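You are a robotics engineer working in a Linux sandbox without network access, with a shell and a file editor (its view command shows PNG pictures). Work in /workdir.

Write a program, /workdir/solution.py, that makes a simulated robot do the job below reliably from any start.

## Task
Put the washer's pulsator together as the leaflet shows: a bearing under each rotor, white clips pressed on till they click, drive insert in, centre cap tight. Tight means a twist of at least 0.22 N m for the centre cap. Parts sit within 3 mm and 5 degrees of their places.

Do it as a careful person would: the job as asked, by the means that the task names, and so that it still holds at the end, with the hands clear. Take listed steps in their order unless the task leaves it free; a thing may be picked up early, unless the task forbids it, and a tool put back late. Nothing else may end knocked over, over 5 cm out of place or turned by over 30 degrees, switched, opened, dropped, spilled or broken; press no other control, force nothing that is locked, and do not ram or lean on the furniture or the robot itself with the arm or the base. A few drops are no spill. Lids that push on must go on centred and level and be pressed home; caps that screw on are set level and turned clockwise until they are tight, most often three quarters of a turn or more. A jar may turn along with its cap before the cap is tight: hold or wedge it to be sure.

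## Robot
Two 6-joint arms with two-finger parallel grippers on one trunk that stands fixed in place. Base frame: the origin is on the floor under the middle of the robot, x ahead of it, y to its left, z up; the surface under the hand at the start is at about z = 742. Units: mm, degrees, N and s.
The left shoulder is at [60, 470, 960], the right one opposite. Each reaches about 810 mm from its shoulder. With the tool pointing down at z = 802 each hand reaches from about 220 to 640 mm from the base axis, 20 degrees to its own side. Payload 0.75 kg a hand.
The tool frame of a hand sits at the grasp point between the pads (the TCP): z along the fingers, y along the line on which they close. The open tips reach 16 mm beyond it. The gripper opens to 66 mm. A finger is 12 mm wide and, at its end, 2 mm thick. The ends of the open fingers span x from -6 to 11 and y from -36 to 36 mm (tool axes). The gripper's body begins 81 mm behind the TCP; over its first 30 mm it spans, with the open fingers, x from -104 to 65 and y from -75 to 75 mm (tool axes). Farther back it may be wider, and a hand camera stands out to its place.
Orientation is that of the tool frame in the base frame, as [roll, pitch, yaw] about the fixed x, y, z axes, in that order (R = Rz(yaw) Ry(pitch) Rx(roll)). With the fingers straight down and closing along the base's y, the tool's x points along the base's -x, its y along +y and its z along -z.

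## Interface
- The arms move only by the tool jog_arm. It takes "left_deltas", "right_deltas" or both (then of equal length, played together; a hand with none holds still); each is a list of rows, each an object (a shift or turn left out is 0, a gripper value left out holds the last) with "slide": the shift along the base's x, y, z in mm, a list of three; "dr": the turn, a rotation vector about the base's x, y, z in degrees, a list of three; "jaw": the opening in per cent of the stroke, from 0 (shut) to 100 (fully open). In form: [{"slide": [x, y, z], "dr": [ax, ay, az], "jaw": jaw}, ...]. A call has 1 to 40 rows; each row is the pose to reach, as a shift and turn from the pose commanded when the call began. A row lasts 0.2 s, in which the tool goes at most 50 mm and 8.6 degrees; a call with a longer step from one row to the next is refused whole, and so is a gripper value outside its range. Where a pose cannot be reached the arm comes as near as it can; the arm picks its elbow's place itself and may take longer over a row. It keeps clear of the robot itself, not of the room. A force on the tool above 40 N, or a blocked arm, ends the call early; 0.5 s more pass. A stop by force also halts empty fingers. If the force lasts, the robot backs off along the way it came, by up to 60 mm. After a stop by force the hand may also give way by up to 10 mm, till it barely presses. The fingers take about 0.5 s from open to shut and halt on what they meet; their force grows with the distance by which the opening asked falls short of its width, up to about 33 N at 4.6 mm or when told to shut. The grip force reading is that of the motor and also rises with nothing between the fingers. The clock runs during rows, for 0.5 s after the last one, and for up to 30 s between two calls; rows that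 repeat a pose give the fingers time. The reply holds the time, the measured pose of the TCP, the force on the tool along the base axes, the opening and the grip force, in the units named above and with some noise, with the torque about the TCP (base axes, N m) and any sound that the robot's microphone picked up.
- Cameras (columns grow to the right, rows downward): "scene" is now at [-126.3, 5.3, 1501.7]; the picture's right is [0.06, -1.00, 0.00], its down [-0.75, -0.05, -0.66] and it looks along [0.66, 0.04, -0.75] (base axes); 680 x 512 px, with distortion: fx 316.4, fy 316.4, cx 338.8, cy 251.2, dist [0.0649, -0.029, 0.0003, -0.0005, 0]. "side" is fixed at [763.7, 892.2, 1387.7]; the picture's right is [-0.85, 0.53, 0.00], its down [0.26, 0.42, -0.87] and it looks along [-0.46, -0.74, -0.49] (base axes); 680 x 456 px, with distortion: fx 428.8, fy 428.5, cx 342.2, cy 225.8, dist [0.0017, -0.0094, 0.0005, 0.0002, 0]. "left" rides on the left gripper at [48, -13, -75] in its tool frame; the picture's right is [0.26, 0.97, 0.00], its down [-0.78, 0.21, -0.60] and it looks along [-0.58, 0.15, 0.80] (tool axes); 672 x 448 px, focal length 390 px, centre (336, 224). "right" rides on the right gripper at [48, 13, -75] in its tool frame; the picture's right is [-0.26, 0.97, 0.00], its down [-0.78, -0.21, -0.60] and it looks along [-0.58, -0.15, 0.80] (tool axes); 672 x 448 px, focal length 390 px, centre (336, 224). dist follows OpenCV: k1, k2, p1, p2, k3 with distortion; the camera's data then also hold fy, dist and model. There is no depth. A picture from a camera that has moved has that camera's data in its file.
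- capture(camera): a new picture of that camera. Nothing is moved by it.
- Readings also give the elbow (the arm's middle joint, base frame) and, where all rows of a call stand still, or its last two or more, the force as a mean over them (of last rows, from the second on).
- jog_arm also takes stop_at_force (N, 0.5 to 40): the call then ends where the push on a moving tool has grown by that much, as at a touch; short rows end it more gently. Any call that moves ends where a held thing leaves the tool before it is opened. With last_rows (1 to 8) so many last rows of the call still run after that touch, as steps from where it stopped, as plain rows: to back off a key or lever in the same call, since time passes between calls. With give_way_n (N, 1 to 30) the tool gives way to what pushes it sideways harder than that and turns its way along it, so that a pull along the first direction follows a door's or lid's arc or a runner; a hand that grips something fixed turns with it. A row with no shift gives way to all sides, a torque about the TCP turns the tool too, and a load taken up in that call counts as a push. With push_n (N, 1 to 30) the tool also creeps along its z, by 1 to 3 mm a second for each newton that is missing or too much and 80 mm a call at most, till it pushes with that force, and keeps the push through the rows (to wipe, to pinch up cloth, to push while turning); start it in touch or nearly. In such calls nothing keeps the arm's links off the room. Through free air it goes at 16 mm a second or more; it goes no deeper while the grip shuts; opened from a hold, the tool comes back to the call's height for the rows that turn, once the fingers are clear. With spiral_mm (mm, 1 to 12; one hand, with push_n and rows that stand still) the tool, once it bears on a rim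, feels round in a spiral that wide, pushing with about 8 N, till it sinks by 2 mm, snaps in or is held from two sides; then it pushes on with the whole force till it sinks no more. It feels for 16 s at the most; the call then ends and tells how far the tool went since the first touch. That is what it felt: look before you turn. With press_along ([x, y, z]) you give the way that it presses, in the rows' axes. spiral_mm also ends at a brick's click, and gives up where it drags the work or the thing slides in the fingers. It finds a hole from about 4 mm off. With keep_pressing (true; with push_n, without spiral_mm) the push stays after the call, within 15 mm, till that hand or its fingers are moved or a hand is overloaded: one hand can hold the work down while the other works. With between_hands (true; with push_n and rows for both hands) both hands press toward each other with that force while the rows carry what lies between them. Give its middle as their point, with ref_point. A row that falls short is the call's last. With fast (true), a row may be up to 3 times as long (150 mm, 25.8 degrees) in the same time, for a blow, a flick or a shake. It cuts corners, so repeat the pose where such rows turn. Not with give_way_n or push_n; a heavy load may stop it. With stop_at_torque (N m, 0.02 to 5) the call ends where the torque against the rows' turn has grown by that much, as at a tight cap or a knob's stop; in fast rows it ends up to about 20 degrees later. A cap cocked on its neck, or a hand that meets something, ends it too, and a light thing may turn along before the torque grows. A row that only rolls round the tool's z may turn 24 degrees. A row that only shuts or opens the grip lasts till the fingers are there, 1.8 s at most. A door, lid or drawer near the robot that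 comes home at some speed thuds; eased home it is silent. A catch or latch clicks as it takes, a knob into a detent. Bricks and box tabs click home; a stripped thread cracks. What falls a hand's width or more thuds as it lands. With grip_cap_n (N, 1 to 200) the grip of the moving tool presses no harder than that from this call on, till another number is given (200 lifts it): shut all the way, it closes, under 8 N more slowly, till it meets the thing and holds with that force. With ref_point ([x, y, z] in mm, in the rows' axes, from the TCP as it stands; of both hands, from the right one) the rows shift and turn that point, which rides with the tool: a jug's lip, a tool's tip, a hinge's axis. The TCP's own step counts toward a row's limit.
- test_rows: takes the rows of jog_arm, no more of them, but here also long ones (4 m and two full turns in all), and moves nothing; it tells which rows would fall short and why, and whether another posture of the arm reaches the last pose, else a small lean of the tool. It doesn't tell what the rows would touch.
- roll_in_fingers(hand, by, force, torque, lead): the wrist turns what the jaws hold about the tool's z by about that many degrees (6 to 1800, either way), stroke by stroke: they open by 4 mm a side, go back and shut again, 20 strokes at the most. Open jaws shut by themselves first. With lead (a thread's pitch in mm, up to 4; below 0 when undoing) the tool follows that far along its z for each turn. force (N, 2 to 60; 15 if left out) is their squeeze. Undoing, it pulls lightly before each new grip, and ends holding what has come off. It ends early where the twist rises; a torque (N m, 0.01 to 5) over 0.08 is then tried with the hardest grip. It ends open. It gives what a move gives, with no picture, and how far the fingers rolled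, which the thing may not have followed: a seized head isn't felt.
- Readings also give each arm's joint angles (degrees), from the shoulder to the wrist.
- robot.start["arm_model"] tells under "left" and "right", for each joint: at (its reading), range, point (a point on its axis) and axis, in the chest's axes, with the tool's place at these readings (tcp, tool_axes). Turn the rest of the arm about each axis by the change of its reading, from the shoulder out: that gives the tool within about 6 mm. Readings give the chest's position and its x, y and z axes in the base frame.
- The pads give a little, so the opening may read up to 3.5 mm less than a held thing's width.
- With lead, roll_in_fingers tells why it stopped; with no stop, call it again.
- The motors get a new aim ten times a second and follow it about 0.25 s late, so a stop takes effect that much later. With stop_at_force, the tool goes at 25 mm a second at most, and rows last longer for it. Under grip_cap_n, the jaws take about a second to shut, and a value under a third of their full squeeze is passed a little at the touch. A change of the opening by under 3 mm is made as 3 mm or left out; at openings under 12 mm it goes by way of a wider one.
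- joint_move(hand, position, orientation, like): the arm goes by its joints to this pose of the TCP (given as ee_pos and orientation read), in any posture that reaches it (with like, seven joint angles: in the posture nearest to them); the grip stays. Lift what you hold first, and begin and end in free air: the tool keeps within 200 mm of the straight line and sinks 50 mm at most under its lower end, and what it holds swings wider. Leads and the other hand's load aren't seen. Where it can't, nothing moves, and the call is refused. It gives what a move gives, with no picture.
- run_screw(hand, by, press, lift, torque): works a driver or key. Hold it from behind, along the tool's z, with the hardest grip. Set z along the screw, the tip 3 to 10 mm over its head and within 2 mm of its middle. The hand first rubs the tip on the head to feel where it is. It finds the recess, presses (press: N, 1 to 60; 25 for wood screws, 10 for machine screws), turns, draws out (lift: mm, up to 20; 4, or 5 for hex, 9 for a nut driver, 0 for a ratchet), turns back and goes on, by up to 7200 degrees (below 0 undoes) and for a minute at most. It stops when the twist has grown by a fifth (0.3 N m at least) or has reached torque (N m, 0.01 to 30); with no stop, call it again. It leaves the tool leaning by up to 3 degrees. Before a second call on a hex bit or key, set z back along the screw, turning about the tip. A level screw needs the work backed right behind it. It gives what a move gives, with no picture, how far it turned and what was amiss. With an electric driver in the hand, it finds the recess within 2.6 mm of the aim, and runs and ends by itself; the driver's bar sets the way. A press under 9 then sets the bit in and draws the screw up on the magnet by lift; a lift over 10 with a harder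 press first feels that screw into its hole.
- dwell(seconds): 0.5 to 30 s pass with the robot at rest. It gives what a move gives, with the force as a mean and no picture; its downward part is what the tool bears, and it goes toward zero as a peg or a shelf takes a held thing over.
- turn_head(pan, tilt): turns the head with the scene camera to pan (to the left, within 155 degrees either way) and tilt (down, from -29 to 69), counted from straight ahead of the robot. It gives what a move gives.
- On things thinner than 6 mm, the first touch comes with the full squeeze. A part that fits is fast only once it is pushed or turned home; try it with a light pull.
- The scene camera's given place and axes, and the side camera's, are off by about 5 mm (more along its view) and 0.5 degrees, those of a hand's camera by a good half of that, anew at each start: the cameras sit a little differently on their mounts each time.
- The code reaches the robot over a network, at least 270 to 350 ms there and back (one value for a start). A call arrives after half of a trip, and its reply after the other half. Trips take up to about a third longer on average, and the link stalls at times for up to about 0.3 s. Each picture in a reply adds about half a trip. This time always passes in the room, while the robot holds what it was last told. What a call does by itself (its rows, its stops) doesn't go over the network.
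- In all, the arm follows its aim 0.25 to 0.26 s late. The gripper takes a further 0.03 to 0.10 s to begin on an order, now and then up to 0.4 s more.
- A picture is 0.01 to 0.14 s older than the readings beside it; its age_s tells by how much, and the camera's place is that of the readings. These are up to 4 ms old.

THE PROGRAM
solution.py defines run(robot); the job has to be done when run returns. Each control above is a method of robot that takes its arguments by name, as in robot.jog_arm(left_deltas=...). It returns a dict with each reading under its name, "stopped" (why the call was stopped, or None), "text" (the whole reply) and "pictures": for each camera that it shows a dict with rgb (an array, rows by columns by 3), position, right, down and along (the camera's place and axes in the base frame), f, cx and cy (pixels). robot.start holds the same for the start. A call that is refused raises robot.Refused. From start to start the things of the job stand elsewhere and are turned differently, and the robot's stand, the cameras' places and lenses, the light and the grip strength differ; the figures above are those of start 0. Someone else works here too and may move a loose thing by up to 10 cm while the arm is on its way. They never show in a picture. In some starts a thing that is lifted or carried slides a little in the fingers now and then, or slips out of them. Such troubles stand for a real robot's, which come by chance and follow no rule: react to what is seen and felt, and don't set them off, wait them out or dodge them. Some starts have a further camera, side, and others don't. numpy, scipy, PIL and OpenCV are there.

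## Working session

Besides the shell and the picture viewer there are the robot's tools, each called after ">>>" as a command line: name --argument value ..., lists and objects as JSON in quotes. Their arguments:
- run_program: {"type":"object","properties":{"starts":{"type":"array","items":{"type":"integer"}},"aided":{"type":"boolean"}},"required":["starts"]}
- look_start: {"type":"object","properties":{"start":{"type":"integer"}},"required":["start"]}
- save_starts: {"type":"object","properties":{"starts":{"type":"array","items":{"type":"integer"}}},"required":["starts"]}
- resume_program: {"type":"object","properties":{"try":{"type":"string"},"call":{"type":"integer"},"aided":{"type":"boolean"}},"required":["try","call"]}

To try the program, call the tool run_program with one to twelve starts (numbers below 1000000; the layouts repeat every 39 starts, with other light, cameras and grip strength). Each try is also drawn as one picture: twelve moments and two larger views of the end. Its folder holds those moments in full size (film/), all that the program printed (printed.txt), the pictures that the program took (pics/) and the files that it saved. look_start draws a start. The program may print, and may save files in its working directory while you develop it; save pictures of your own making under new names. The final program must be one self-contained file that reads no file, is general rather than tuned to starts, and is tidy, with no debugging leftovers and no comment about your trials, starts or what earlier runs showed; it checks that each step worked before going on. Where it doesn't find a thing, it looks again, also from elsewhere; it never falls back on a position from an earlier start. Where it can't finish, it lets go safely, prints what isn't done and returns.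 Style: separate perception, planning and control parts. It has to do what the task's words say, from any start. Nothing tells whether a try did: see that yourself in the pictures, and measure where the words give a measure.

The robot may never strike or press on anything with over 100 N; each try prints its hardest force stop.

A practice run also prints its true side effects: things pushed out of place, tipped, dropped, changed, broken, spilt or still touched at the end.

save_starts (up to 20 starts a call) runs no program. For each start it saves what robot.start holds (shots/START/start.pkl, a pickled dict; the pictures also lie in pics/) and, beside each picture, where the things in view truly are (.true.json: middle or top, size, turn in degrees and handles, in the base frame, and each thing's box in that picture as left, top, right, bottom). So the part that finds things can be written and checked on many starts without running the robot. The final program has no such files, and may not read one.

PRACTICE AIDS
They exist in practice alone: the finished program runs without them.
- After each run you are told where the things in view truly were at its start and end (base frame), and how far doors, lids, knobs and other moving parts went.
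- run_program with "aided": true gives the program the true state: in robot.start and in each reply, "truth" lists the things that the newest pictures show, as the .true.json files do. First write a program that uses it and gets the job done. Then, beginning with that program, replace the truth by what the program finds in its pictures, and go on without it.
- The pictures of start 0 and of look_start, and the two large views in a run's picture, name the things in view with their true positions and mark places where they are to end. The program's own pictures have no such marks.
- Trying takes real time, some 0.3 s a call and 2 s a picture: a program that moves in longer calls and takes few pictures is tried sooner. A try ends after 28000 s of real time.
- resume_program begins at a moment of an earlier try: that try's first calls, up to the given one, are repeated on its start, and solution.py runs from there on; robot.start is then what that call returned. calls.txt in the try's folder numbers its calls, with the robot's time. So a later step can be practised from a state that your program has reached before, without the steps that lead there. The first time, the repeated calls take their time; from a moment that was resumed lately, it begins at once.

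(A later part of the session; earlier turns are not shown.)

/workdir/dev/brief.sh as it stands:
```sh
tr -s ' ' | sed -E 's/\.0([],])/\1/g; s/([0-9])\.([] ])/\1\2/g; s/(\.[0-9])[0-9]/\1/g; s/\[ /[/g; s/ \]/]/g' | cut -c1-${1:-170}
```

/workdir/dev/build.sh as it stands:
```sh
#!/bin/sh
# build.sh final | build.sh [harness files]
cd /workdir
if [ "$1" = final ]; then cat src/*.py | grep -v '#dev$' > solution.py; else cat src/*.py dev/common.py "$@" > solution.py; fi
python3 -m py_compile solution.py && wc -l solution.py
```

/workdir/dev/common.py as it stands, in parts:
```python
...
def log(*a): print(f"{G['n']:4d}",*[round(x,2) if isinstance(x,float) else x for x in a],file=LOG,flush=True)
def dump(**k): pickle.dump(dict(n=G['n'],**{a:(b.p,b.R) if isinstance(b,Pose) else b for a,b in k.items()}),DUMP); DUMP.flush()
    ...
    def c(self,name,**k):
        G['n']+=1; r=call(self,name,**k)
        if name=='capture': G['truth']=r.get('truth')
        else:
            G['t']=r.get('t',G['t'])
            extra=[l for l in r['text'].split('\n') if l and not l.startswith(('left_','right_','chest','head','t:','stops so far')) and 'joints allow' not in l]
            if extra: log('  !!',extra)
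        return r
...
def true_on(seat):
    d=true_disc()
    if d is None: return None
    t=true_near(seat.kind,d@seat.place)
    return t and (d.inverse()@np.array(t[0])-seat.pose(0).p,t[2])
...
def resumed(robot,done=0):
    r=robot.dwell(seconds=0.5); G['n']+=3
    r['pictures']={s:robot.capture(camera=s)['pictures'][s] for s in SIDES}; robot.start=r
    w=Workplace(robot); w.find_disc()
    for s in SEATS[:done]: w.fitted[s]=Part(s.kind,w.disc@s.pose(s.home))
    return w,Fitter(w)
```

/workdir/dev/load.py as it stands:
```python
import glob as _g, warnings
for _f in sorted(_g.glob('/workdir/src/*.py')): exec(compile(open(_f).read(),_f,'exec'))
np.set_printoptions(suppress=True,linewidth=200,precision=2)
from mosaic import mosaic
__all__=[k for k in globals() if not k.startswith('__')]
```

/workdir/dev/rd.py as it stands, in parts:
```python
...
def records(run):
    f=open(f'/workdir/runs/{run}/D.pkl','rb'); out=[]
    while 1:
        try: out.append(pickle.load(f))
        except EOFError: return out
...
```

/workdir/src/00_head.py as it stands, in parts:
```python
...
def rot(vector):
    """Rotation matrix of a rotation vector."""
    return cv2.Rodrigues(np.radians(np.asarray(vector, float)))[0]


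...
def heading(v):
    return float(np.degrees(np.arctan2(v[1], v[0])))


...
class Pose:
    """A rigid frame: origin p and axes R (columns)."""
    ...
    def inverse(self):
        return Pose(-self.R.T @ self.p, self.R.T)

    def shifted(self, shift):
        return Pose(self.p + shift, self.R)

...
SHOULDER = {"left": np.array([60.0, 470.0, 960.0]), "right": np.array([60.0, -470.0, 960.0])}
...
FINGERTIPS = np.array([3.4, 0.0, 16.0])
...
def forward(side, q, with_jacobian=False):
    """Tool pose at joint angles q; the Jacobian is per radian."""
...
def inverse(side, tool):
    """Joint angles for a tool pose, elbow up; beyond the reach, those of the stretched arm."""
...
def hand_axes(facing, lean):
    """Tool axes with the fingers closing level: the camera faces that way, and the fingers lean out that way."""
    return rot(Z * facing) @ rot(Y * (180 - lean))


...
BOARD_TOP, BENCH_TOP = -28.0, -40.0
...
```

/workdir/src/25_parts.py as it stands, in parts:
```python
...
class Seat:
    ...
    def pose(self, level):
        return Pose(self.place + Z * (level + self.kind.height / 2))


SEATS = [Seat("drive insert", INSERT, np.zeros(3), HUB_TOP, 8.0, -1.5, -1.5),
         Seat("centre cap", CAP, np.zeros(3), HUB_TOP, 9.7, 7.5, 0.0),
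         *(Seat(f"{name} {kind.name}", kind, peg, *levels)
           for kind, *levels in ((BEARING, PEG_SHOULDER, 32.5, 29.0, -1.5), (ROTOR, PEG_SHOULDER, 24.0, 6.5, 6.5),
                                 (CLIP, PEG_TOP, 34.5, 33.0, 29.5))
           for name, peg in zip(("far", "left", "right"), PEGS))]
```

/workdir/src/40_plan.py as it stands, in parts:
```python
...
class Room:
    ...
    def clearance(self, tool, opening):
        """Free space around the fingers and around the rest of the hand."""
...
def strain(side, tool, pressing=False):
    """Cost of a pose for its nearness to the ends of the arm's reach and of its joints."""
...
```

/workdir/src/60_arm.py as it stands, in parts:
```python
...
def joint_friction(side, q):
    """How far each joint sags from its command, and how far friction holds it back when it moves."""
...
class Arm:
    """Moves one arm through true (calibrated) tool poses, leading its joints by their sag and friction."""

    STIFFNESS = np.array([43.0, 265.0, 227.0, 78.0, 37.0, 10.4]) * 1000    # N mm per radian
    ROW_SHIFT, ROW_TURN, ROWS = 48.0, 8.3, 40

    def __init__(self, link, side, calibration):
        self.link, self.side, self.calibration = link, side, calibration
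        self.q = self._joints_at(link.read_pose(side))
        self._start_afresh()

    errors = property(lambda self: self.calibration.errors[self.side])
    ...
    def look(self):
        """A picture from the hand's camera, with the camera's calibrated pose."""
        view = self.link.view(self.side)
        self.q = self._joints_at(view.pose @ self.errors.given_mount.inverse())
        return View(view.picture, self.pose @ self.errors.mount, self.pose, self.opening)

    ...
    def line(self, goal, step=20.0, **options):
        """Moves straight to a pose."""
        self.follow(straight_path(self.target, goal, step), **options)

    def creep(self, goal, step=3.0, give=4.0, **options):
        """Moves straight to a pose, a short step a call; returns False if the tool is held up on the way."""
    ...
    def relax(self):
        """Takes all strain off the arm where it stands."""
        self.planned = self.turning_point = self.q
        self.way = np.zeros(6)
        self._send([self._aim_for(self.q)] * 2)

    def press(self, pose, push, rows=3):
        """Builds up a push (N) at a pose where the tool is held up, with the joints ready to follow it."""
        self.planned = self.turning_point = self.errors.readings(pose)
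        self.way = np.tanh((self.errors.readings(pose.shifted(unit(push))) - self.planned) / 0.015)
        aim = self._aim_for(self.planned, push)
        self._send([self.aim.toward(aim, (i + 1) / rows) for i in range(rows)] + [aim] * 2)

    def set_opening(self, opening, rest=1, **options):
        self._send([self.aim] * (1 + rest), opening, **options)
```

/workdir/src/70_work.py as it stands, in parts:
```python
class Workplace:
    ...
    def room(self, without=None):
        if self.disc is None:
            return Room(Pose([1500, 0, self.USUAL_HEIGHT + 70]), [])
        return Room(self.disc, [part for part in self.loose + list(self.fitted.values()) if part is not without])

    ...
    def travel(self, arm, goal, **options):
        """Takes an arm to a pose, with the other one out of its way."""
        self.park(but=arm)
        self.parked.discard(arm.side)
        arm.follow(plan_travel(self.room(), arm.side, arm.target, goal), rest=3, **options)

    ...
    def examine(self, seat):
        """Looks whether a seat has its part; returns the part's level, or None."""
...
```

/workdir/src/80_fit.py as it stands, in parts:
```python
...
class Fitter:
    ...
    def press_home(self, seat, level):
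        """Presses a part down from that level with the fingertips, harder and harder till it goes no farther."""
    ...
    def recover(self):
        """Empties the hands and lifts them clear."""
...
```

```bash
cd /workdir; sed -i 's/\[43.0, 265.0, 227.0, 78.0, 37.0, 10.4\]/[43.0, 265.0, 227.0, 78.0, 115.0, 10.4]/' src/60_arm.py; cat > dev/x13.py <<'E'
def run(robot):
    w,f=resumed(robot,3); a=w.arms['right']; rng=np.random.default_rng(0)
    for lean,dist,fc in ((25,600,0),(45,630,0),(30,600,35),(25,450,-80),(0,450,160)):
        hd=26; p=SHOULDER['right']+rot(Z*hd)@X*dist; p[2]=w.disc.p[2]+BOARD_TOP; Rr=rot(Z*hd)
        if dist<500: hd=37; p[:2]=(SHOULDER['right']+rot(Z*hd)@X*dist)[:2]; Rr=rot(Z*hd)
        axes=hand_axes(hd+fc,lean); c=FINGERTIPS+X*4.9*np.sign(lean)
        tool=Pose(p-axes@c,axes); log('X lean',lean,fc,strain('right',tool),w.room().clearance(tool,40)[1])
        w.travel(a,tool.shifted(Z*25),opening=15)
        err=lambda:(a.pose@c-p)@Rr
        def rec(i): dump(tag='k',i=i,q=a.q,aim=inverse('right',a.aim),F=a.force,T=a.torque,push=push,c=c,lean=lean)
        for push in (8,15,22):
            a.line(tool.shifted(Z*15)); a.creep(tool.shifted(-Z*3),give=2.5,trim=None)
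            try:
                a.press(tool.shifted(Z*err()[2]),-Z*push)
                for i in range(7):
                    rec(i)
                    if i in (0,6) and push>8: log('X',push,i,err(),'F',(a.force@Rr).round())
                    a.set_opening(30 if i%2==0 else 15)
            except Trouble as e: log('X',e)
            a.relax()
        a.line(tool.shifted(Z*30))
E
sh dev/build.sh dev/x13.py
```

```text
1764 solution.py
```

>>> resume_program --try "018_start52" --call 317

```text
start 52: the program ran to its end; ended at 1290 s after 276 calls; force stops 4, the hardest at 46 N; side effects: none; picture: runs/022_start52/film.png
truly, at the start (base frame, mm): rotor bearing middle [291.0, 180.0, 753.0], turned -75.0 degrees; small rotor middle [211.0, 332.0, 756.0], turned 15.0 degrees; rotor bearing middle [378.0, 203.0, 753.0], turned -75.0 degrees; small rotor middle [301.0, 401.0, 755.0], turned 67.0 degrees; rotor bearing middle [465.0, 226.0, 753.0], turned -75.0 degrees; small rotor middle [302.0, 301.0, 756.0], turned 179.0 degrees; drive insert middle [434.0, -410.0, 759.0], turned 117.0 degrees; rotor clip middle [522.0, -401.0, 752.0], turned 109.0 degrees; rotor clip middle [479.0, -311.0, 752.0], turned -172.0 degrees; rotor clip middle [334.0, -215.0, 752.0], turned -112.0 degrees; centre cap middle [634.0, -192.0, 761.0], turned 28.0 degrees; pulsator disc middle [442.0, -2.0, 778.0], turned -75.0 degrees; pulsator parts board middle [442.0, -2.0, 746.0], turned -75.0 degrees
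truly, at the end (base frame, mm): rotor bearing middle [293.0, 179.0, 753.0], turned -75.0 degrees; small rotor middle [213.0, 331.0, 756.0], turned 15.0 degrees; rotor bearing middle [380.0, 202.0, 753.0], turned -75.0 degrees; small rotor middle [302.0, 402.0, 754.0], turned 67.0 degrees; rotor bearing middle [530.0, 17.0, 804.0], turned 163.0 degrees; small rotor middle [304.0, 300.0, 756.0], turned 179.0 degrees; rotor clip middle [525.0, -402.0, 752.0], turned 109.0 degrees; rotor clip middle [336.0, -216.0, 752.0], turned -111.0 degrees; centre cap middle [444.0, -4.0, 788.0], turned -25.0 degrees; pulsator disc middle [444.0, -4.0, 778.0], turned -77.0 degrees; pulsator parts board middle [444.0, -4.0, 746.0], turned -75.0 degrees; teal t-shirt middle [802.0, -278.0, 762.0], its own corners (two of the hem, then the upper outer ends) [[851.0, -249.0, 735.0], [855.0, -313.0, 734.0], [836.0, -373.0, 735.0], [755.0, -274.0, 734.0]], the middle of its top edge [821.0, -329.0, 760.0], 21% lying open; pulsator leaflet middle [746.0, 67.0, 866.0], turned -69.0 degrees
```

```bash
cd /workdir/runs; for r in 022*; do grep " X " $r/log.txt | cut -c7- | sh ../dev/brief.sh 60 | paste - - - - - ; done; cd ../dev; python3 - <<'E'
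from rd import *
D=[d for d in records('022_start52') if d['tag']=='k']
tau=np.array([-forward('right',d['q'],True)[1].T@np.r_[d['F']/1000,d['T']] for d in D]); dq=np.array([d['aim']-d['q']+joint_friction('right',d['q'])[0] for d in D])
for j in range(6):
    A=np.c_[tau[:,j],np.ones(len(D))]; c=np.linalg.lstsq(A,dq[:,j],rcond=None)[0]; print(j,'K',round(57.3/c[0]),'off',c[1].round(2),'res deg',(A@c-dq[:,j]).std().round(2),'range',np.ptp(tau[:,j]).round(1))
E
```

```text
 lean 25 0 0.0 48.2	 15 0 [2.7 1.9 2.4] F [6 1 17]	 15 6 [0.9 -1.0 2.4] F [3 -1 18]	 22 0 [-0.7 0.6 2.6] F [6 -0 21]	 22 6 [-1.8 -0.4 2.2] F [1 -0 26]
 lean 45 0 inf 26.3	 15 0 [1.5 -0.8 2.8] F [2 -0 14]	 15 6 [0.8 -0.1 2.7] F [-2 0 19]	 22 0 [0.1 -0.5 2.9] F [8 2 19]	 22 6 [-0.9 -0.0 2.7] F [-0 0 26]
 lean 30 35 0.0 50.0	 15 0 [1.1 1.4 2.7] F [1 0 18]	 15 6 [-0.2 2.2 2.8] F [0 0 19]	 22 0 [0.0 -1.3 2.5] F [6 -1 26]	 22 6 [-2.0 -0.9 2.7] F [-0 1 25]
 the right arm stopped: stopped in row 1 (right hand): the f	 lean 25 -80 0.0 17.7	 15 0 [-0.3 -0.5 2.0] F [-2 1 19]	 15 6 [-1.3 -0.3 2.3] F [-4 1 20]	 the right arm stopped: stopped in row 1 (right hand): the f
 22 0 [2.2 -1.5 2.1] F [5 1 24]	 the right arm stopped: stopped in row 1 (right hand): the f	 lean 0 160 0.0 35.0	 15 0 [2.0 -1.1 2.1] F [5 -0 19]	 15 6 [0.9 -1.6 2.0] F [2 -2 21]
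 22 0 [0.6 -1.4 2.1] F [0 -1 24]	 the right arm stopped: stopped in row 1 (right hand): the f			
0 K 195 off 0.07 res deg 0.13 range 3.0
1 K 250 off 0.63 res deg 0.2 range 12.6
2 K 429 off 0.14 res deg 0.22 range 9.4
3 K 66 off -0.05 res deg 0.84 range 3.4
4 K 148 off 0.05 res deg 0.19 range 6.3
5 K -69 off 0.08 res deg 0.88 range 0.2
```

```bash
cd /workdir; sed -i 's/\[43.0, 265.0, 227.0, 78.0, 115.0, 10.4\]/[50.0, 265.0, 250.0, 80.0, 130.0, 10.4]/' src/60_arm.py; cat > dev/x14.py <<'E'
def run(robot):
    w,f=resumed(robot,2); seat=SEATS[2]; level=w.examine(seat); pr=Arm.press
    def p(a,pose,push,**k):
        pr(a,pose,push,**k); a.look(); Rr=rot(Z*heading(pose.p-SHOULDER[a.side])); t=true_on(seat); log('X',round(-push[2]),(a.pose.p-pose.p)@Rr,(a.force@Rr).round(),t[0][2],t[1])
    Arm.press=p
    for rep in range(3):
        try: f.press_home(seat,level)
        except Trouble as e: log('X stop'); f.recover()
        level=w.examine(seat); log('X level',level)
        if level is None or level<1: break
E
sh dev/build.sh dev/x14.py
```

```text
1753 solution.py
```

>>> resume_program --try "018_start52" --call 317 --aided true

```text
start 52: the program ran to its end; ended at 1140 s after 180 calls; force stops 0; side effects: none; picture: runs/023_start52/film.png
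truly, at the start (base frame, mm): rotor bearing middle [291.0, 180.0, 753.0], turned -75.0 degrees; small rotor middle [211.0, 332.0, 756.0], turned 15.0 degrees; rotor bearing middle [378.0, 203.0, 753.0], turned -75.0 degrees; small rotor middle [301.0, 401.0, 755.0], turned 67.0 degrees; rotor bearing middle [465.0, 226.0, 753.0], turned -75.0 degrees; small rotor middle [302.0, 301.0, 756.0], turned 179.0 degrees; drive insert middle [434.0, -410.0, 759.0], turned 117.0 degrees; rotor clip middle [522.0, -401.0, 752.0], turned 109.0 degrees; rotor clip middle [479.0, -311.0, 752.0], turned -172.0 degrees; rotor clip middle [334.0, -215.0, 752.0], turned -112.0 degrees; centre cap middle [634.0, -192.0, 761.0], turned 28.0 degrees; pulsator disc middle [442.0, -2.0, 778.0], turned -75.0 degrees; pulsator parts board middle [442.0, -2.0, 746.0], turned -75.0 degrees
truly, at the end (base frame, mm): rotor bearing middle [292.0, 179.0, 753.0], turned -75.0 degrees; small rotor middle [212.0, 331.0, 756.0], turned 15.0 degrees; rotor bearing middle [379.0, 202.0, 753.0], turned -75.0 degrees; small rotor middle [302.0, 401.0, 754.0], turned 67.0 degrees; rotor bearing middle [529.0, 16.0, 775.0], turned 162.0 degrees; small rotor middle [304.0, 300.0, 756.0], turned 179.0 degrees; rotor clip middle [523.0, -402.0, 752.0], turned 109.0 degrees; rotor clip middle [480.0, -312.0, 752.0], turned -172.0 degrees; rotor clip middle [335.0, -216.0, 752.0], turned -112.0 degrees; centre cap middle [443.0, -4.0, 788.0], turned -25.0 degrees; pulsator disc middle [443.0, -4.0, 778.0], turned -77.0 degrees; pulsator parts board middle [443.0, -4.0, 746.0], turned -75.0 degrees; pulsator leaflet middle [746.0, 67.0, 866.0], turned -69.0 degrees
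```

>>> resume_program --try "018_start69" --call 417 --aided true

```text
start 69: the program ran to its end; ended at 1231 s after 112 calls; force stops 0; side effects: none; picture: runs/024_start69/film.png
truly, at the start (base frame, mm): rotor bearing middle [344.0, 211.0, 759.0], turned -96.0 degrees; small rotor middle [516.0, 391.0, 762.0], turned -173.0 degrees; rotor bearing middle [433.0, 202.0, 759.0], turned -96.0 degrees; small rotor middle [352.0, 332.0, 762.0], turned 155.0 degrees; rotor bearing middle [523.0, 193.0, 759.0], turned -96.0 degrees; small rotor middle [626.0, 349.0, 760.0], turned -113.0 degrees; drive insert middle [361.0, -406.0, 765.0], turned -165.0 degrees; rotor clip middle [583.0, -211.0, 745.0], turned -111.0 degrees; rotor clip middle [240.0, -385.0, 757.0], turned 107.0 degrees; rotor clip middle [547.0, -294.0, 757.0], turned -83.0 degrees; centre cap middle [331.0, -198.0, 766.0], turned 75.0 degrees; pulsator disc middle [422.0, -13.0, 784.0], turned -96.0 degrees; pulsator parts board middle [422.0, -13.0, 752.0], turned -96.0 degrees
truly, at the end (base frame, mm): rotor bearing middle [345.0, 212.0, 759.0], turned -96.0 degrees; small rotor middle [516.0, 392.0, 762.0], turned -173.0 degrees; rotor bearing middle [434.0, 203.0, 759.0], turned -96.0 degrees; small rotor middle [353.0, 333.0, 762.0], turned 155.0 degrees; rotor bearing middle [510.0, -23.0, 781.0], turned -41.0 degrees; small rotor middle [627.0, 351.0, 760.0], turned -113.0 degrees; rotor clip middle [583.0, -211.0, 745.0], turned -111.0 degrees; rotor clip middle [241.0, -383.0, 757.0], turned 107.0 degrees; rotor clip middle [547.0, -292.0, 757.0], turned -83.0 degrees; centre cap middle [423.0, -11.0, 794.0], turned -75.0 degrees; pulsator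 disc middle [423.0, -11.0, 784.0], turned -97.0 degrees; pulsator parts board middle [423.0, -11.0, 752.0], turned -96.0 degrees; pulsator leaflet middle [747.0, -62.0, 871.0], turned -102.0 degrees; teal t-shirt middle [664.0, -397.0, 768.0], its own corners (two of the hem, then the upper outer ends) [[720.0, -387.0, 740.0], [701.0, -448.0, 740.0], [662.0, -497.0, 740.0], [621.0, -376.0, 740.0]], the middle of its top edge [663.0, -451.0, 766.0], 21% lying open
```

```bash
cd /workdir/runs; for r in 023* 024*; do echo $r; grep " X " $r/log.txt | cut -c7- | sh ../dev/brief.sh 60 | head -48| paste - - - ; done
```

```text
023_start52
 6 [1.1 0.1 -1.8] [7 1 11] 26.3 3	 6 [0.9 0.1 -0.0] [7 0 11] 26.3 3	 9 [0.8 0.0 -0.1] [1 0 11] 26.3 4
 12 [0.9 0.3 -0.4] [5 1 14] 26.3 6	 15 [-0.3 -0.3 -1.9] [8 1 17] 24.3 19	 15 [-0.3 -0.2 -0.5] [9 1 19] 24.3 19
 18 [-0.4 -0.1 -0.1] [4 0 20] 23.3 19	 21 [-0.4 -0.1 -0.0] [6 0 21] 23.3 19	 24 [-0.1 -0.0 -0.1] [7 1 26] 23.3 18
 27 [-0.0 -0.0 -0.2] [10 1 29] 23.3 17	 30 [-0.1 0.0 -0.1] [18 0 29] 23.3 17	 level 25.1
 6 [1.2 -1.0 -0.2] [5 -1 12] 23.3 15	 9 [1.0 -0.9 -0.0] [1 -1 12] 23.3 15	 12 [1.0 -0.9 -0.1] [4 -1 15] 23.3 15
 15 [0.5 -0.6 -0.4] [9 -1 19] 23.3 15	 18 [0.5 -0.6 -0.0] [9 -1 21] 22.3 15	 21 [-0.1 -0.3 -0.6] [5 -1 22] 22.3 14
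 24 [0.1 -0.4 -1.0] [12 -1 27] 21.3 12	 24 [0.1 -0.5 -0.2] [4 -0 22] 21.3 11	 27 [-3.7 0.3 -4.8] [0 -1 23] 16.3 9
 27 [-3.7 0.4 -0.5] [-8 -0 26] 16.3 9	 30 [-3.8 0.5 -2.5] [5 -0 28] 14.3 9	 30 [-3.9 0.2 -3.6] [5 -0 26] 10.3 9
 30 [-3.9 0.4 -1.4] [3 0 28] 8.3 9	 30 [-3.9 0.5 -1.4] [6 -0 28] 7.3 9	 30 [-3.8 0.3 -0.4] [5 -1 27] 6.3 9
 level 6.5	 6 [2.2 -0.7 -0.1] [9 -0 11] 6.3 9	 9 [2.1 -0.7 -0.0] [7 -1 13] 6.3 9
 12 [1.8 -0.5 -0.2] [1 -1 13] 6.3 9	 15 [1.5 -0.3 -0.0] [-3 -0 15] 6.3 9	 18 [1.3 -0.2 -0.4] [-1 -1 17] 5.3 9
 21 [0.6 -0.2 -1.1] [11 -0 20] 4.3 9	 21 [0.4 -0.3 -0.1] [7 -1 18] 4.3 9	 24 [-0.1 0.1 -1.8] [2 -0 21] 2.3 9
 24 [-0.3 0.1 -0.3] [3 -1 21] 2.3 9	 27 [-1.3 0.1 -2.4] [-3 -0 23] 0.3 8	 27 [-1.3 0.0 -0.0] [-0 -0 24] 0.3 8
 30 [-1.2 0.0 -0.6] [-5 -1 26] -0.7 3	 level -0.3	
024_start69
 6 [-0.9 0.1 -2.4] [-1 1 8] 22.3 10	 6 [-0.9 0.1 -0.0] [-7 -1 8] 22.3 11	 9 [-0.3 0.2 -1.2] [-1 1 13] 21.3 10
 9 [-0.3 0.2 -0.0] [-6 -0 12] 21.3 10	 12 [-0.2 0.1 -0.3] [5 1 17] 21.3 10	 15 [-0.4 0.1 -0.3] [5 -0 17] 21.3 9
 18 [-0.9 0.0 -0.4] [3 0 19] 21.3 9	 21 [-2.0 -0.1 -2.3] [7 0 22] 18.3 7	 21 [-2.8 -0.3 -0.4] [-3 -0 20] 18.3 7
 24 [-2.8 -0.5 -1.9] [7 0 22] 16.3 7	 24 [-2.7 -0.5 -0.4] [3 0 22] 15.3 7	 27 [-2.8 -0.5 -1.7] [9 1 24] 14.3 7
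 27 [-2.7 -0.4 -0.9] [9 0 24] 13.3 7	 30 [-4.6 -0.5 -5.8] [3 -0 23] 7.3 7	 30 [-4.7 -0.4 -0.8] [4 -0 27] 6.3 7
 level 7.0	 6 [1.0 0.5 -0.0] [-5 0 9] 6.3 7	 9 [0.9 0.7 -0.8] [3 1 13] 5.3 7
 12 [0.4 0.7 -1.1] [-2 1 14] 4.3 7	 12 [0.3 0.6 -0.1] [-3 0 14] 4.3 7	 15 [-0.0 0.4 -0.7] [-2 0 16] 3.3 7
 18 [-0.8 0.4 -3.7] [3 0 17] -0.7 8	 18 [-0.5 0.1 -0.7] [5 1 19] -0.7 5	 21 [-0.4 0.0 -0.8] [4 1 21] -1.7 0
 level -0.5		
```

```bash
cd /workdir && wc -l src/* dev/*.py dev/*.sh && cat src/00_head.py src/25_parts.py
```

```text
   176 src/00_head.py
   187 src/10_camera.py
   124 src/15_outline.py
    61 src/20_calib.py
    76 src/25_parts.py
   129 src/30_find.py
   320 src/40_plan.py
   164 src/60_arm.py
   150 src/70_work.py
   300 src/80_fit.py
    19 dev/an5.py
    27 dev/cal0.py
    56 dev/common.py
    13 dev/crop0.py
    15 dev/crop1.py
    34 dev/dims.py
    32 dev/dots0.py
    19 dev/dots1.py
    55 dev/dots2.py
    22 dev/ds.py
    43 dev/fing0.py
    13 dev/fits.py
    33 dev/kin.py
    17 dev/layouts.py
     5 dev/load.py
    16 dev/mosaic.py
    22 dev/plot.py
    30 dev/rd.py
    14 dev/t_close.py
    14 dev/t_fing.py
    25 dev/t_plan.py
    17 dev/t_plan2.py
    11 dev/t_spot.py
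    16 dev/t_surv.py
    12 dev/tab.py
     7 dev/truth.py
    35 dev/x1.py
    23 dev/x10.py
    15 dev/x11.py
    19 dev/x12.py
    21 dev/x13.py
    10 dev/x14.py
    35 dev/x2.py
    22 dev/x3.py
    32 dev/x4.py
    36 dev/x5.py
    26 dev/x6.py
    19 dev/x7.py
    89 dev/x8.py
    86 dev/x9.py
    30 dev/xhead.py
    46 dev/xlib.py
    16 dev/xpick.py
     1 dev/brief.sh
     5 dev/build.sh
     1 dev/seg.sh
  2841 total
"""Assembles a washer's pulsator in the leaflet's order: insert, cap, bearings, rotors, clips.

Units are mm, degrees and N. The file has four parts: geometry, perception, planning, control.
"""
from dataclasses import dataclass, replace
from functools import cached_property
from itertools import product

import cv2
import numpy as np
from scipy import ndimage
from scipy.optimize import least_squares
from scipy.spatial import ConvexHull, cKDTree

# ======================================================================================
# Geometry
# ======================================================================================

X, Y, Z = np.eye(3)


def norm(v):
    return float(np.linalg.norm(v))


def unit(v):
    return np.asarray(v, float) / max(norm(v), 1e-12)


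def rot(vector):
    """Rotation matrix of a rotation vector."""
    return cv2.Rodrigues(np.radians(np.asarray(vector, float)))[0]


def rotvec(matrix):
    """Rotation vector of a rotation matrix."""
    skew = np.array([matrix[2, 1] - matrix[1, 2], matrix[0, 2] - matrix[2, 0], matrix[1, 0] - matrix[0, 1]])
    if np.trace(matrix) < -0.99:
        return np.degrees(cv2.Rodrigues(matrix)[0].ravel())
    return unit(skew) * np.degrees(np.arctan2(norm(skew), np.trace(matrix) - 1))


def angle_between(a, b):
    return float(np.degrees(np.arctan2(norm(np.cross(a, b)), np.dot(a, b))))


def swing(a, b):
    """The smallest rotation that takes direction a to direction b."""
    axis = np.cross(a, b)
    return rot((unit(axis) if norm(axis) > 1e-9 else X) * angle_between(a, b))


def heading(v):
    return float(np.degrees(np.arctan2(v[1], v[0])))


def wrap(angle, period=360.0):
    return (angle + period / 2) % period - period / 2


def circle(radius, z, count=48, first=0.0):
    a = np.radians(first) + np.arange(count) * 2 * np.pi / count
    return np.column_stack([radius * np.cos(a), radius * np.sin(a), np.full(count, float(z))])


class Pose:
    """A rigid frame: origin p and axes R (columns)."""

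    def __init__(self, p=(0, 0, 0), R=None):
        self.p = np.array(p, float)
        self.R = np.eye(3) if R is None else R

    def __matmul__(self, other):
        if isinstance(other, Pose):
            return Pose(self.p + self.R @ other.p, self.R @ other.R)
        return np.asarray(other, float) @ self.R.T + self.p

    @property
    def axis(self):
        return self.R[:, 2]

    def inverse(self):
        return Pose(-self.R.T @ self.p, self.R.T)

    def shifted(self, shift):
        return Pose(self.p + shift, self.R)

    def turned(self, R, about):
        return Pose(about + R @ (self.p - about), R @ self.R)

    def spun(self, angle):
        """Turned about its own axis."""
        return Pose(self.p, self.R @ rot(Z * angle))

    def toward(self, other, share):
        return Pose(self.p + share * (other.p - self.p), rot(share * rotvec(other.R @ self.R.T)) @ self.R)

    def gap_to(self, other):
        """Distance and angle to another pose."""
        return norm(other.p - self.p), norm(rotvec(other.R @ self.R.T))


# The arms: waist, shoulder, elbow, forearm roll, wrist pitch and tool roll.
SIDES = ("left", "right")
SHOULDER = {"left": np.array([60.0, 470.0, 960.0]), "right": np.array([60.0, -470.0, 960.0])}
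UPPER_ARM, UPPER_ARM_CRANK, FOREARM, HAND = 305.7, 11.31, 299.9, 199.8
STROKE = 66.0
FINGERTIPS = np.array([3.4, 0.0, 16.0])


def finger_section(back):
    """Bounds of a finger that far behind its tip: least and greatest x, inner and outer y beyond the opening."""
    return -1.5 - 0.357 * back, 8.3 + 0.204 * back, 0.098 * back, 2.1 + 0.433 * back


def outside_finger(points, finger, opening):
    """How far points of the tool's frame lie outside each of the five faces of a finger (1 or -1)."""
    back = FINGERTIPS[2] - points[..., 2]
    x, y = points[..., 0], finger * points[..., 1] - opening / 2
    low, high, inner, outer = finger_section(back)
    return np.stack([-back, low - x, x - high, inner - y, y - outer], -1)


def forward(side, q, with_jacobian=False):
    """Tool pose at joint angles q; the Jacobian is per radian."""
    waist = rot(Z * q[0])
    elbow = SHOULDER[side] + waist @ rot(Y * (q[1] + UPPER_ARM_CRANK))[:, 2] * UPPER_ARM
    forearm = waist @ rot(Y * (q[1] + q[2]))
    wrist = elbow + forearm[:, 2] * FOREARM
    hand = forearm @ rot(Z * q[3]) @ rot(Y * q[4])
    tool = Pose(wrist + hand[:, 2] * HAND, hand @ rot(Z * q[5]))
    if not with_jacobian:
        return tool
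    axes = np.array([Z, waist[:, 1], waist[:, 1], forearm[:, 2], hand[:, 1], hand[:, 2]])
    pivots = np.array([SHOULDER[side], SHOULDER[side], elbow, wrist, wrist, wrist])
    return tool, np.vstack([np.cross(axes, tool.p - pivots).T, axes.T])


def stretch(side, tool):
    """Distance from the shoulder to the wrist."""
    return norm(tool.p - tool.axis * HAND - SHOULDER[side])


def inverse(side, tool):
    """Joint angles for a tool pose, elbow up; beyond the reach, those of the stretched arm."""
    wrist = tool.p - tool.axis * HAND - SHOULDER[side]
    span = min(norm(wrist), UPPER_ARM + FOREARM - 1e-3)
    slope = angle_between(Z, wrist)
    upper = np.degrees(np.arccos((UPPER_ARM ** 2 + span ** 2 - FOREARM ** 2) / (2 * UPPER_ARM * span)))
    lower = np.degrees(np.arccos((FOREARM ** 2 + span ** 2 - UPPER_ARM ** 2) / (2 * FOREARM * span)))
    m = (rot(Z * heading(wrist)) @ rot(Y * (slope + lower))).T @ tool.R
    return np.array([heading(wrist), slope - upper - UPPER_ARM_CRANK, upper + lower + UPPER_ARM_CRANK,
                     heading(m[:, 2]), angle_between(Z, m[:, 2]), heading([-m[2, 0], m[2, 1]])])


def hand_axes(facing, lean):
    """Tool axes with the fingers closing level: the camera faces that way, and the fingers lean out that way."""
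    return rot(Z * facing) @ rot(Y * (180 - lean))


# The disc's frame: origin in the middle of its dotted face, x through a peg.
DISC_RADIUS = 140.0
BOARD_TOP, BENCH_TOP = -28.0, -40.0
BOARD_HALF = np.array([160.0, 420.0])
BOARD_PINS = np.array([(x, 215.0, BOARD_TOP) for x in (-100.0, -10.0, 80.0)])
PEGS = circle(88.0, 0.0, 3)
PEG_SHOULDER, PEG_TOP = 30.0, 36.0
HUB_TOP = 12.7
RIBS = np.array([rot(Z * angle) @ (x, y, np.interp(x, (38, 115, 135), (6, 23, 14)))
                 for angle in (60, 180, 300) for x in range(38, 136, 4) for y in (-4, 4)])


def ground_level(points, margin=0.0):
    """Height of bench, board or disc under points of the disc's frame."""
    level = np.where((np.abs(points[..., :2]) < BOARD_HALF + margin).all(-1), BOARD_TOP, BENCH_TOP)
    return np.where(np.hypot(points[..., 0], points[..., 1]) < DISC_RADIUS + margin, 0.0, level)


# ---- The parts -----------------------------------------------------------------------

@dataclass(frozen=True, eq=False)
class Kind:
    """A kind of part. Its frame lies in its middle, with z up as it is fitted."""

    name: str
    radius: float
    height: float
    grip_width: float
    grip_level: float       # where along z the fingertips take it
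    press_opening: float    # at which the fingertips bear on its top
    tilts: tuple            # at which it may come to rest
    outline: Outline
    two_way: bool = False   # both ends are alike
    six_sided: bool = False

    @cached_property
    def hull(self):
        """Points on its rims."""
        return np.vstack([circle(self.radius, -self.height / 2, 24), circle(self.radius, -3.0, 24),
                          circle(self.grip_width / 2, self.height / 2, 24)])

    def rest_height(self, tilt):
        """Height of its middle over the ground that it lies on."""
        return -(self.hull @ rot(Y * tilt).T)[:, 2].min() - 1.5 * (self.six_sided and tilt == 90)


INSERT = Kind("drive insert", 11.0, 28.0, 19.0, 7.0, 11.0, (0, 60, 90), Outline(
    turned_edges([(9.6, -14), (11, -12.4), (11, 12.4), (9.6, 14)], (0, 1, 2, 3), sides=6)
    + hole_edge(5.1, 14, Z) + hole_edge(5.1, -14, -Z)), two_way=True, six_sided=True)
CAP = Kind("centre cap", 27.0, 31.0, 54.0, 0.0, 20.0, (0, 14, 28, 90, 180), Outline(
    turned_edges([(27, -15.5), (27, 11.2), (26.1, 14.5)], (0, 1, 2)) + hole_edge(22.5, -15.5, -Z)))
BEARING = Kind("bearing", 13.0, 8.0, 26.0, -1.0, 15.5, (0, 20), Outline(
    turned_edges([(12.2, -4), (13, -3.2), (13, 3.2), (12.2, 4)], (0, 3)) + hole_edge(6.3, 4, Z) + hole_edge(5.5, 3.2, Z)
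    + hole_edge(6.3, -4, -Z) + hole_edge(5.5, -3.2, -Z)), two_way=True)
ROTOR = Kind("rotor", 28.0, 22.0, 22.0, 3.0, 13.0, (0, 20, 128, 180), Outline(
    turned_edges([(28, -11), (28, -8.8)], ()) + turned_edges([(11, -3), (11, 10.5)], (1,))[36:]
    + hole_edge(5.55, 10.5, Z) + hole_edge(5.7, -11, -Z)))
CLIP = Kind("clip", 10.0, 13.0, 20.0, -1.5, 5.0, (0, 45, 90, 135, 180), Outline(
    turned_edges([(10, -6.5), (10, 5.5), (9.75, 6.4)], (0, 2)) + hole_edge(3.5, -6.5, -Z)))
KINDS = (INSERT, CAP, BEARING, ROTOR, CLIP)
UPSIDE_DOWN = Pose(R=rot(Y * 180))


@dataclass(eq=False)
class Part:
    kind: Kind
    pose: Pose
    match: float = 1.0


@dataclass(frozen=True, eq=False)
class Seat:
    """A part's place on the disc. Its levels are those of the part's foot."""

    name: str
    kind: Kind
    place: np.ndarray
    mouth: float        # where it has to be centred
    entered: float      # below this it has found its way in
    resting: float      # how far it goes in by itself
    home: float

    def pose(self, level):
        return Pose(self.place + Z * (level + self.kind.height / 2))


SEATS = [Seat("drive insert", INSERT, np.zeros(3), HUB_TOP, 8.0, -1.5, -1.5),
         Seat("centre cap", CAP, np.zeros(3), HUB_TOP, 9.7, 7.5, 0.0),
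         *(Seat(f"{name} {kind.name}", kind, peg, *levels)
           for kind, *levels in ((BEARING, PEG_SHOULDER, 32.5, 29.0, -1.5), (ROTOR, PEG_SHOULDER, 24.0, 6.5, 6.5),
                                 (CLIP, PEG_TOP, 34.5, 33.0, 29.5))
           for name, peg in zip(("far", "left", "right"), PEGS))]
```

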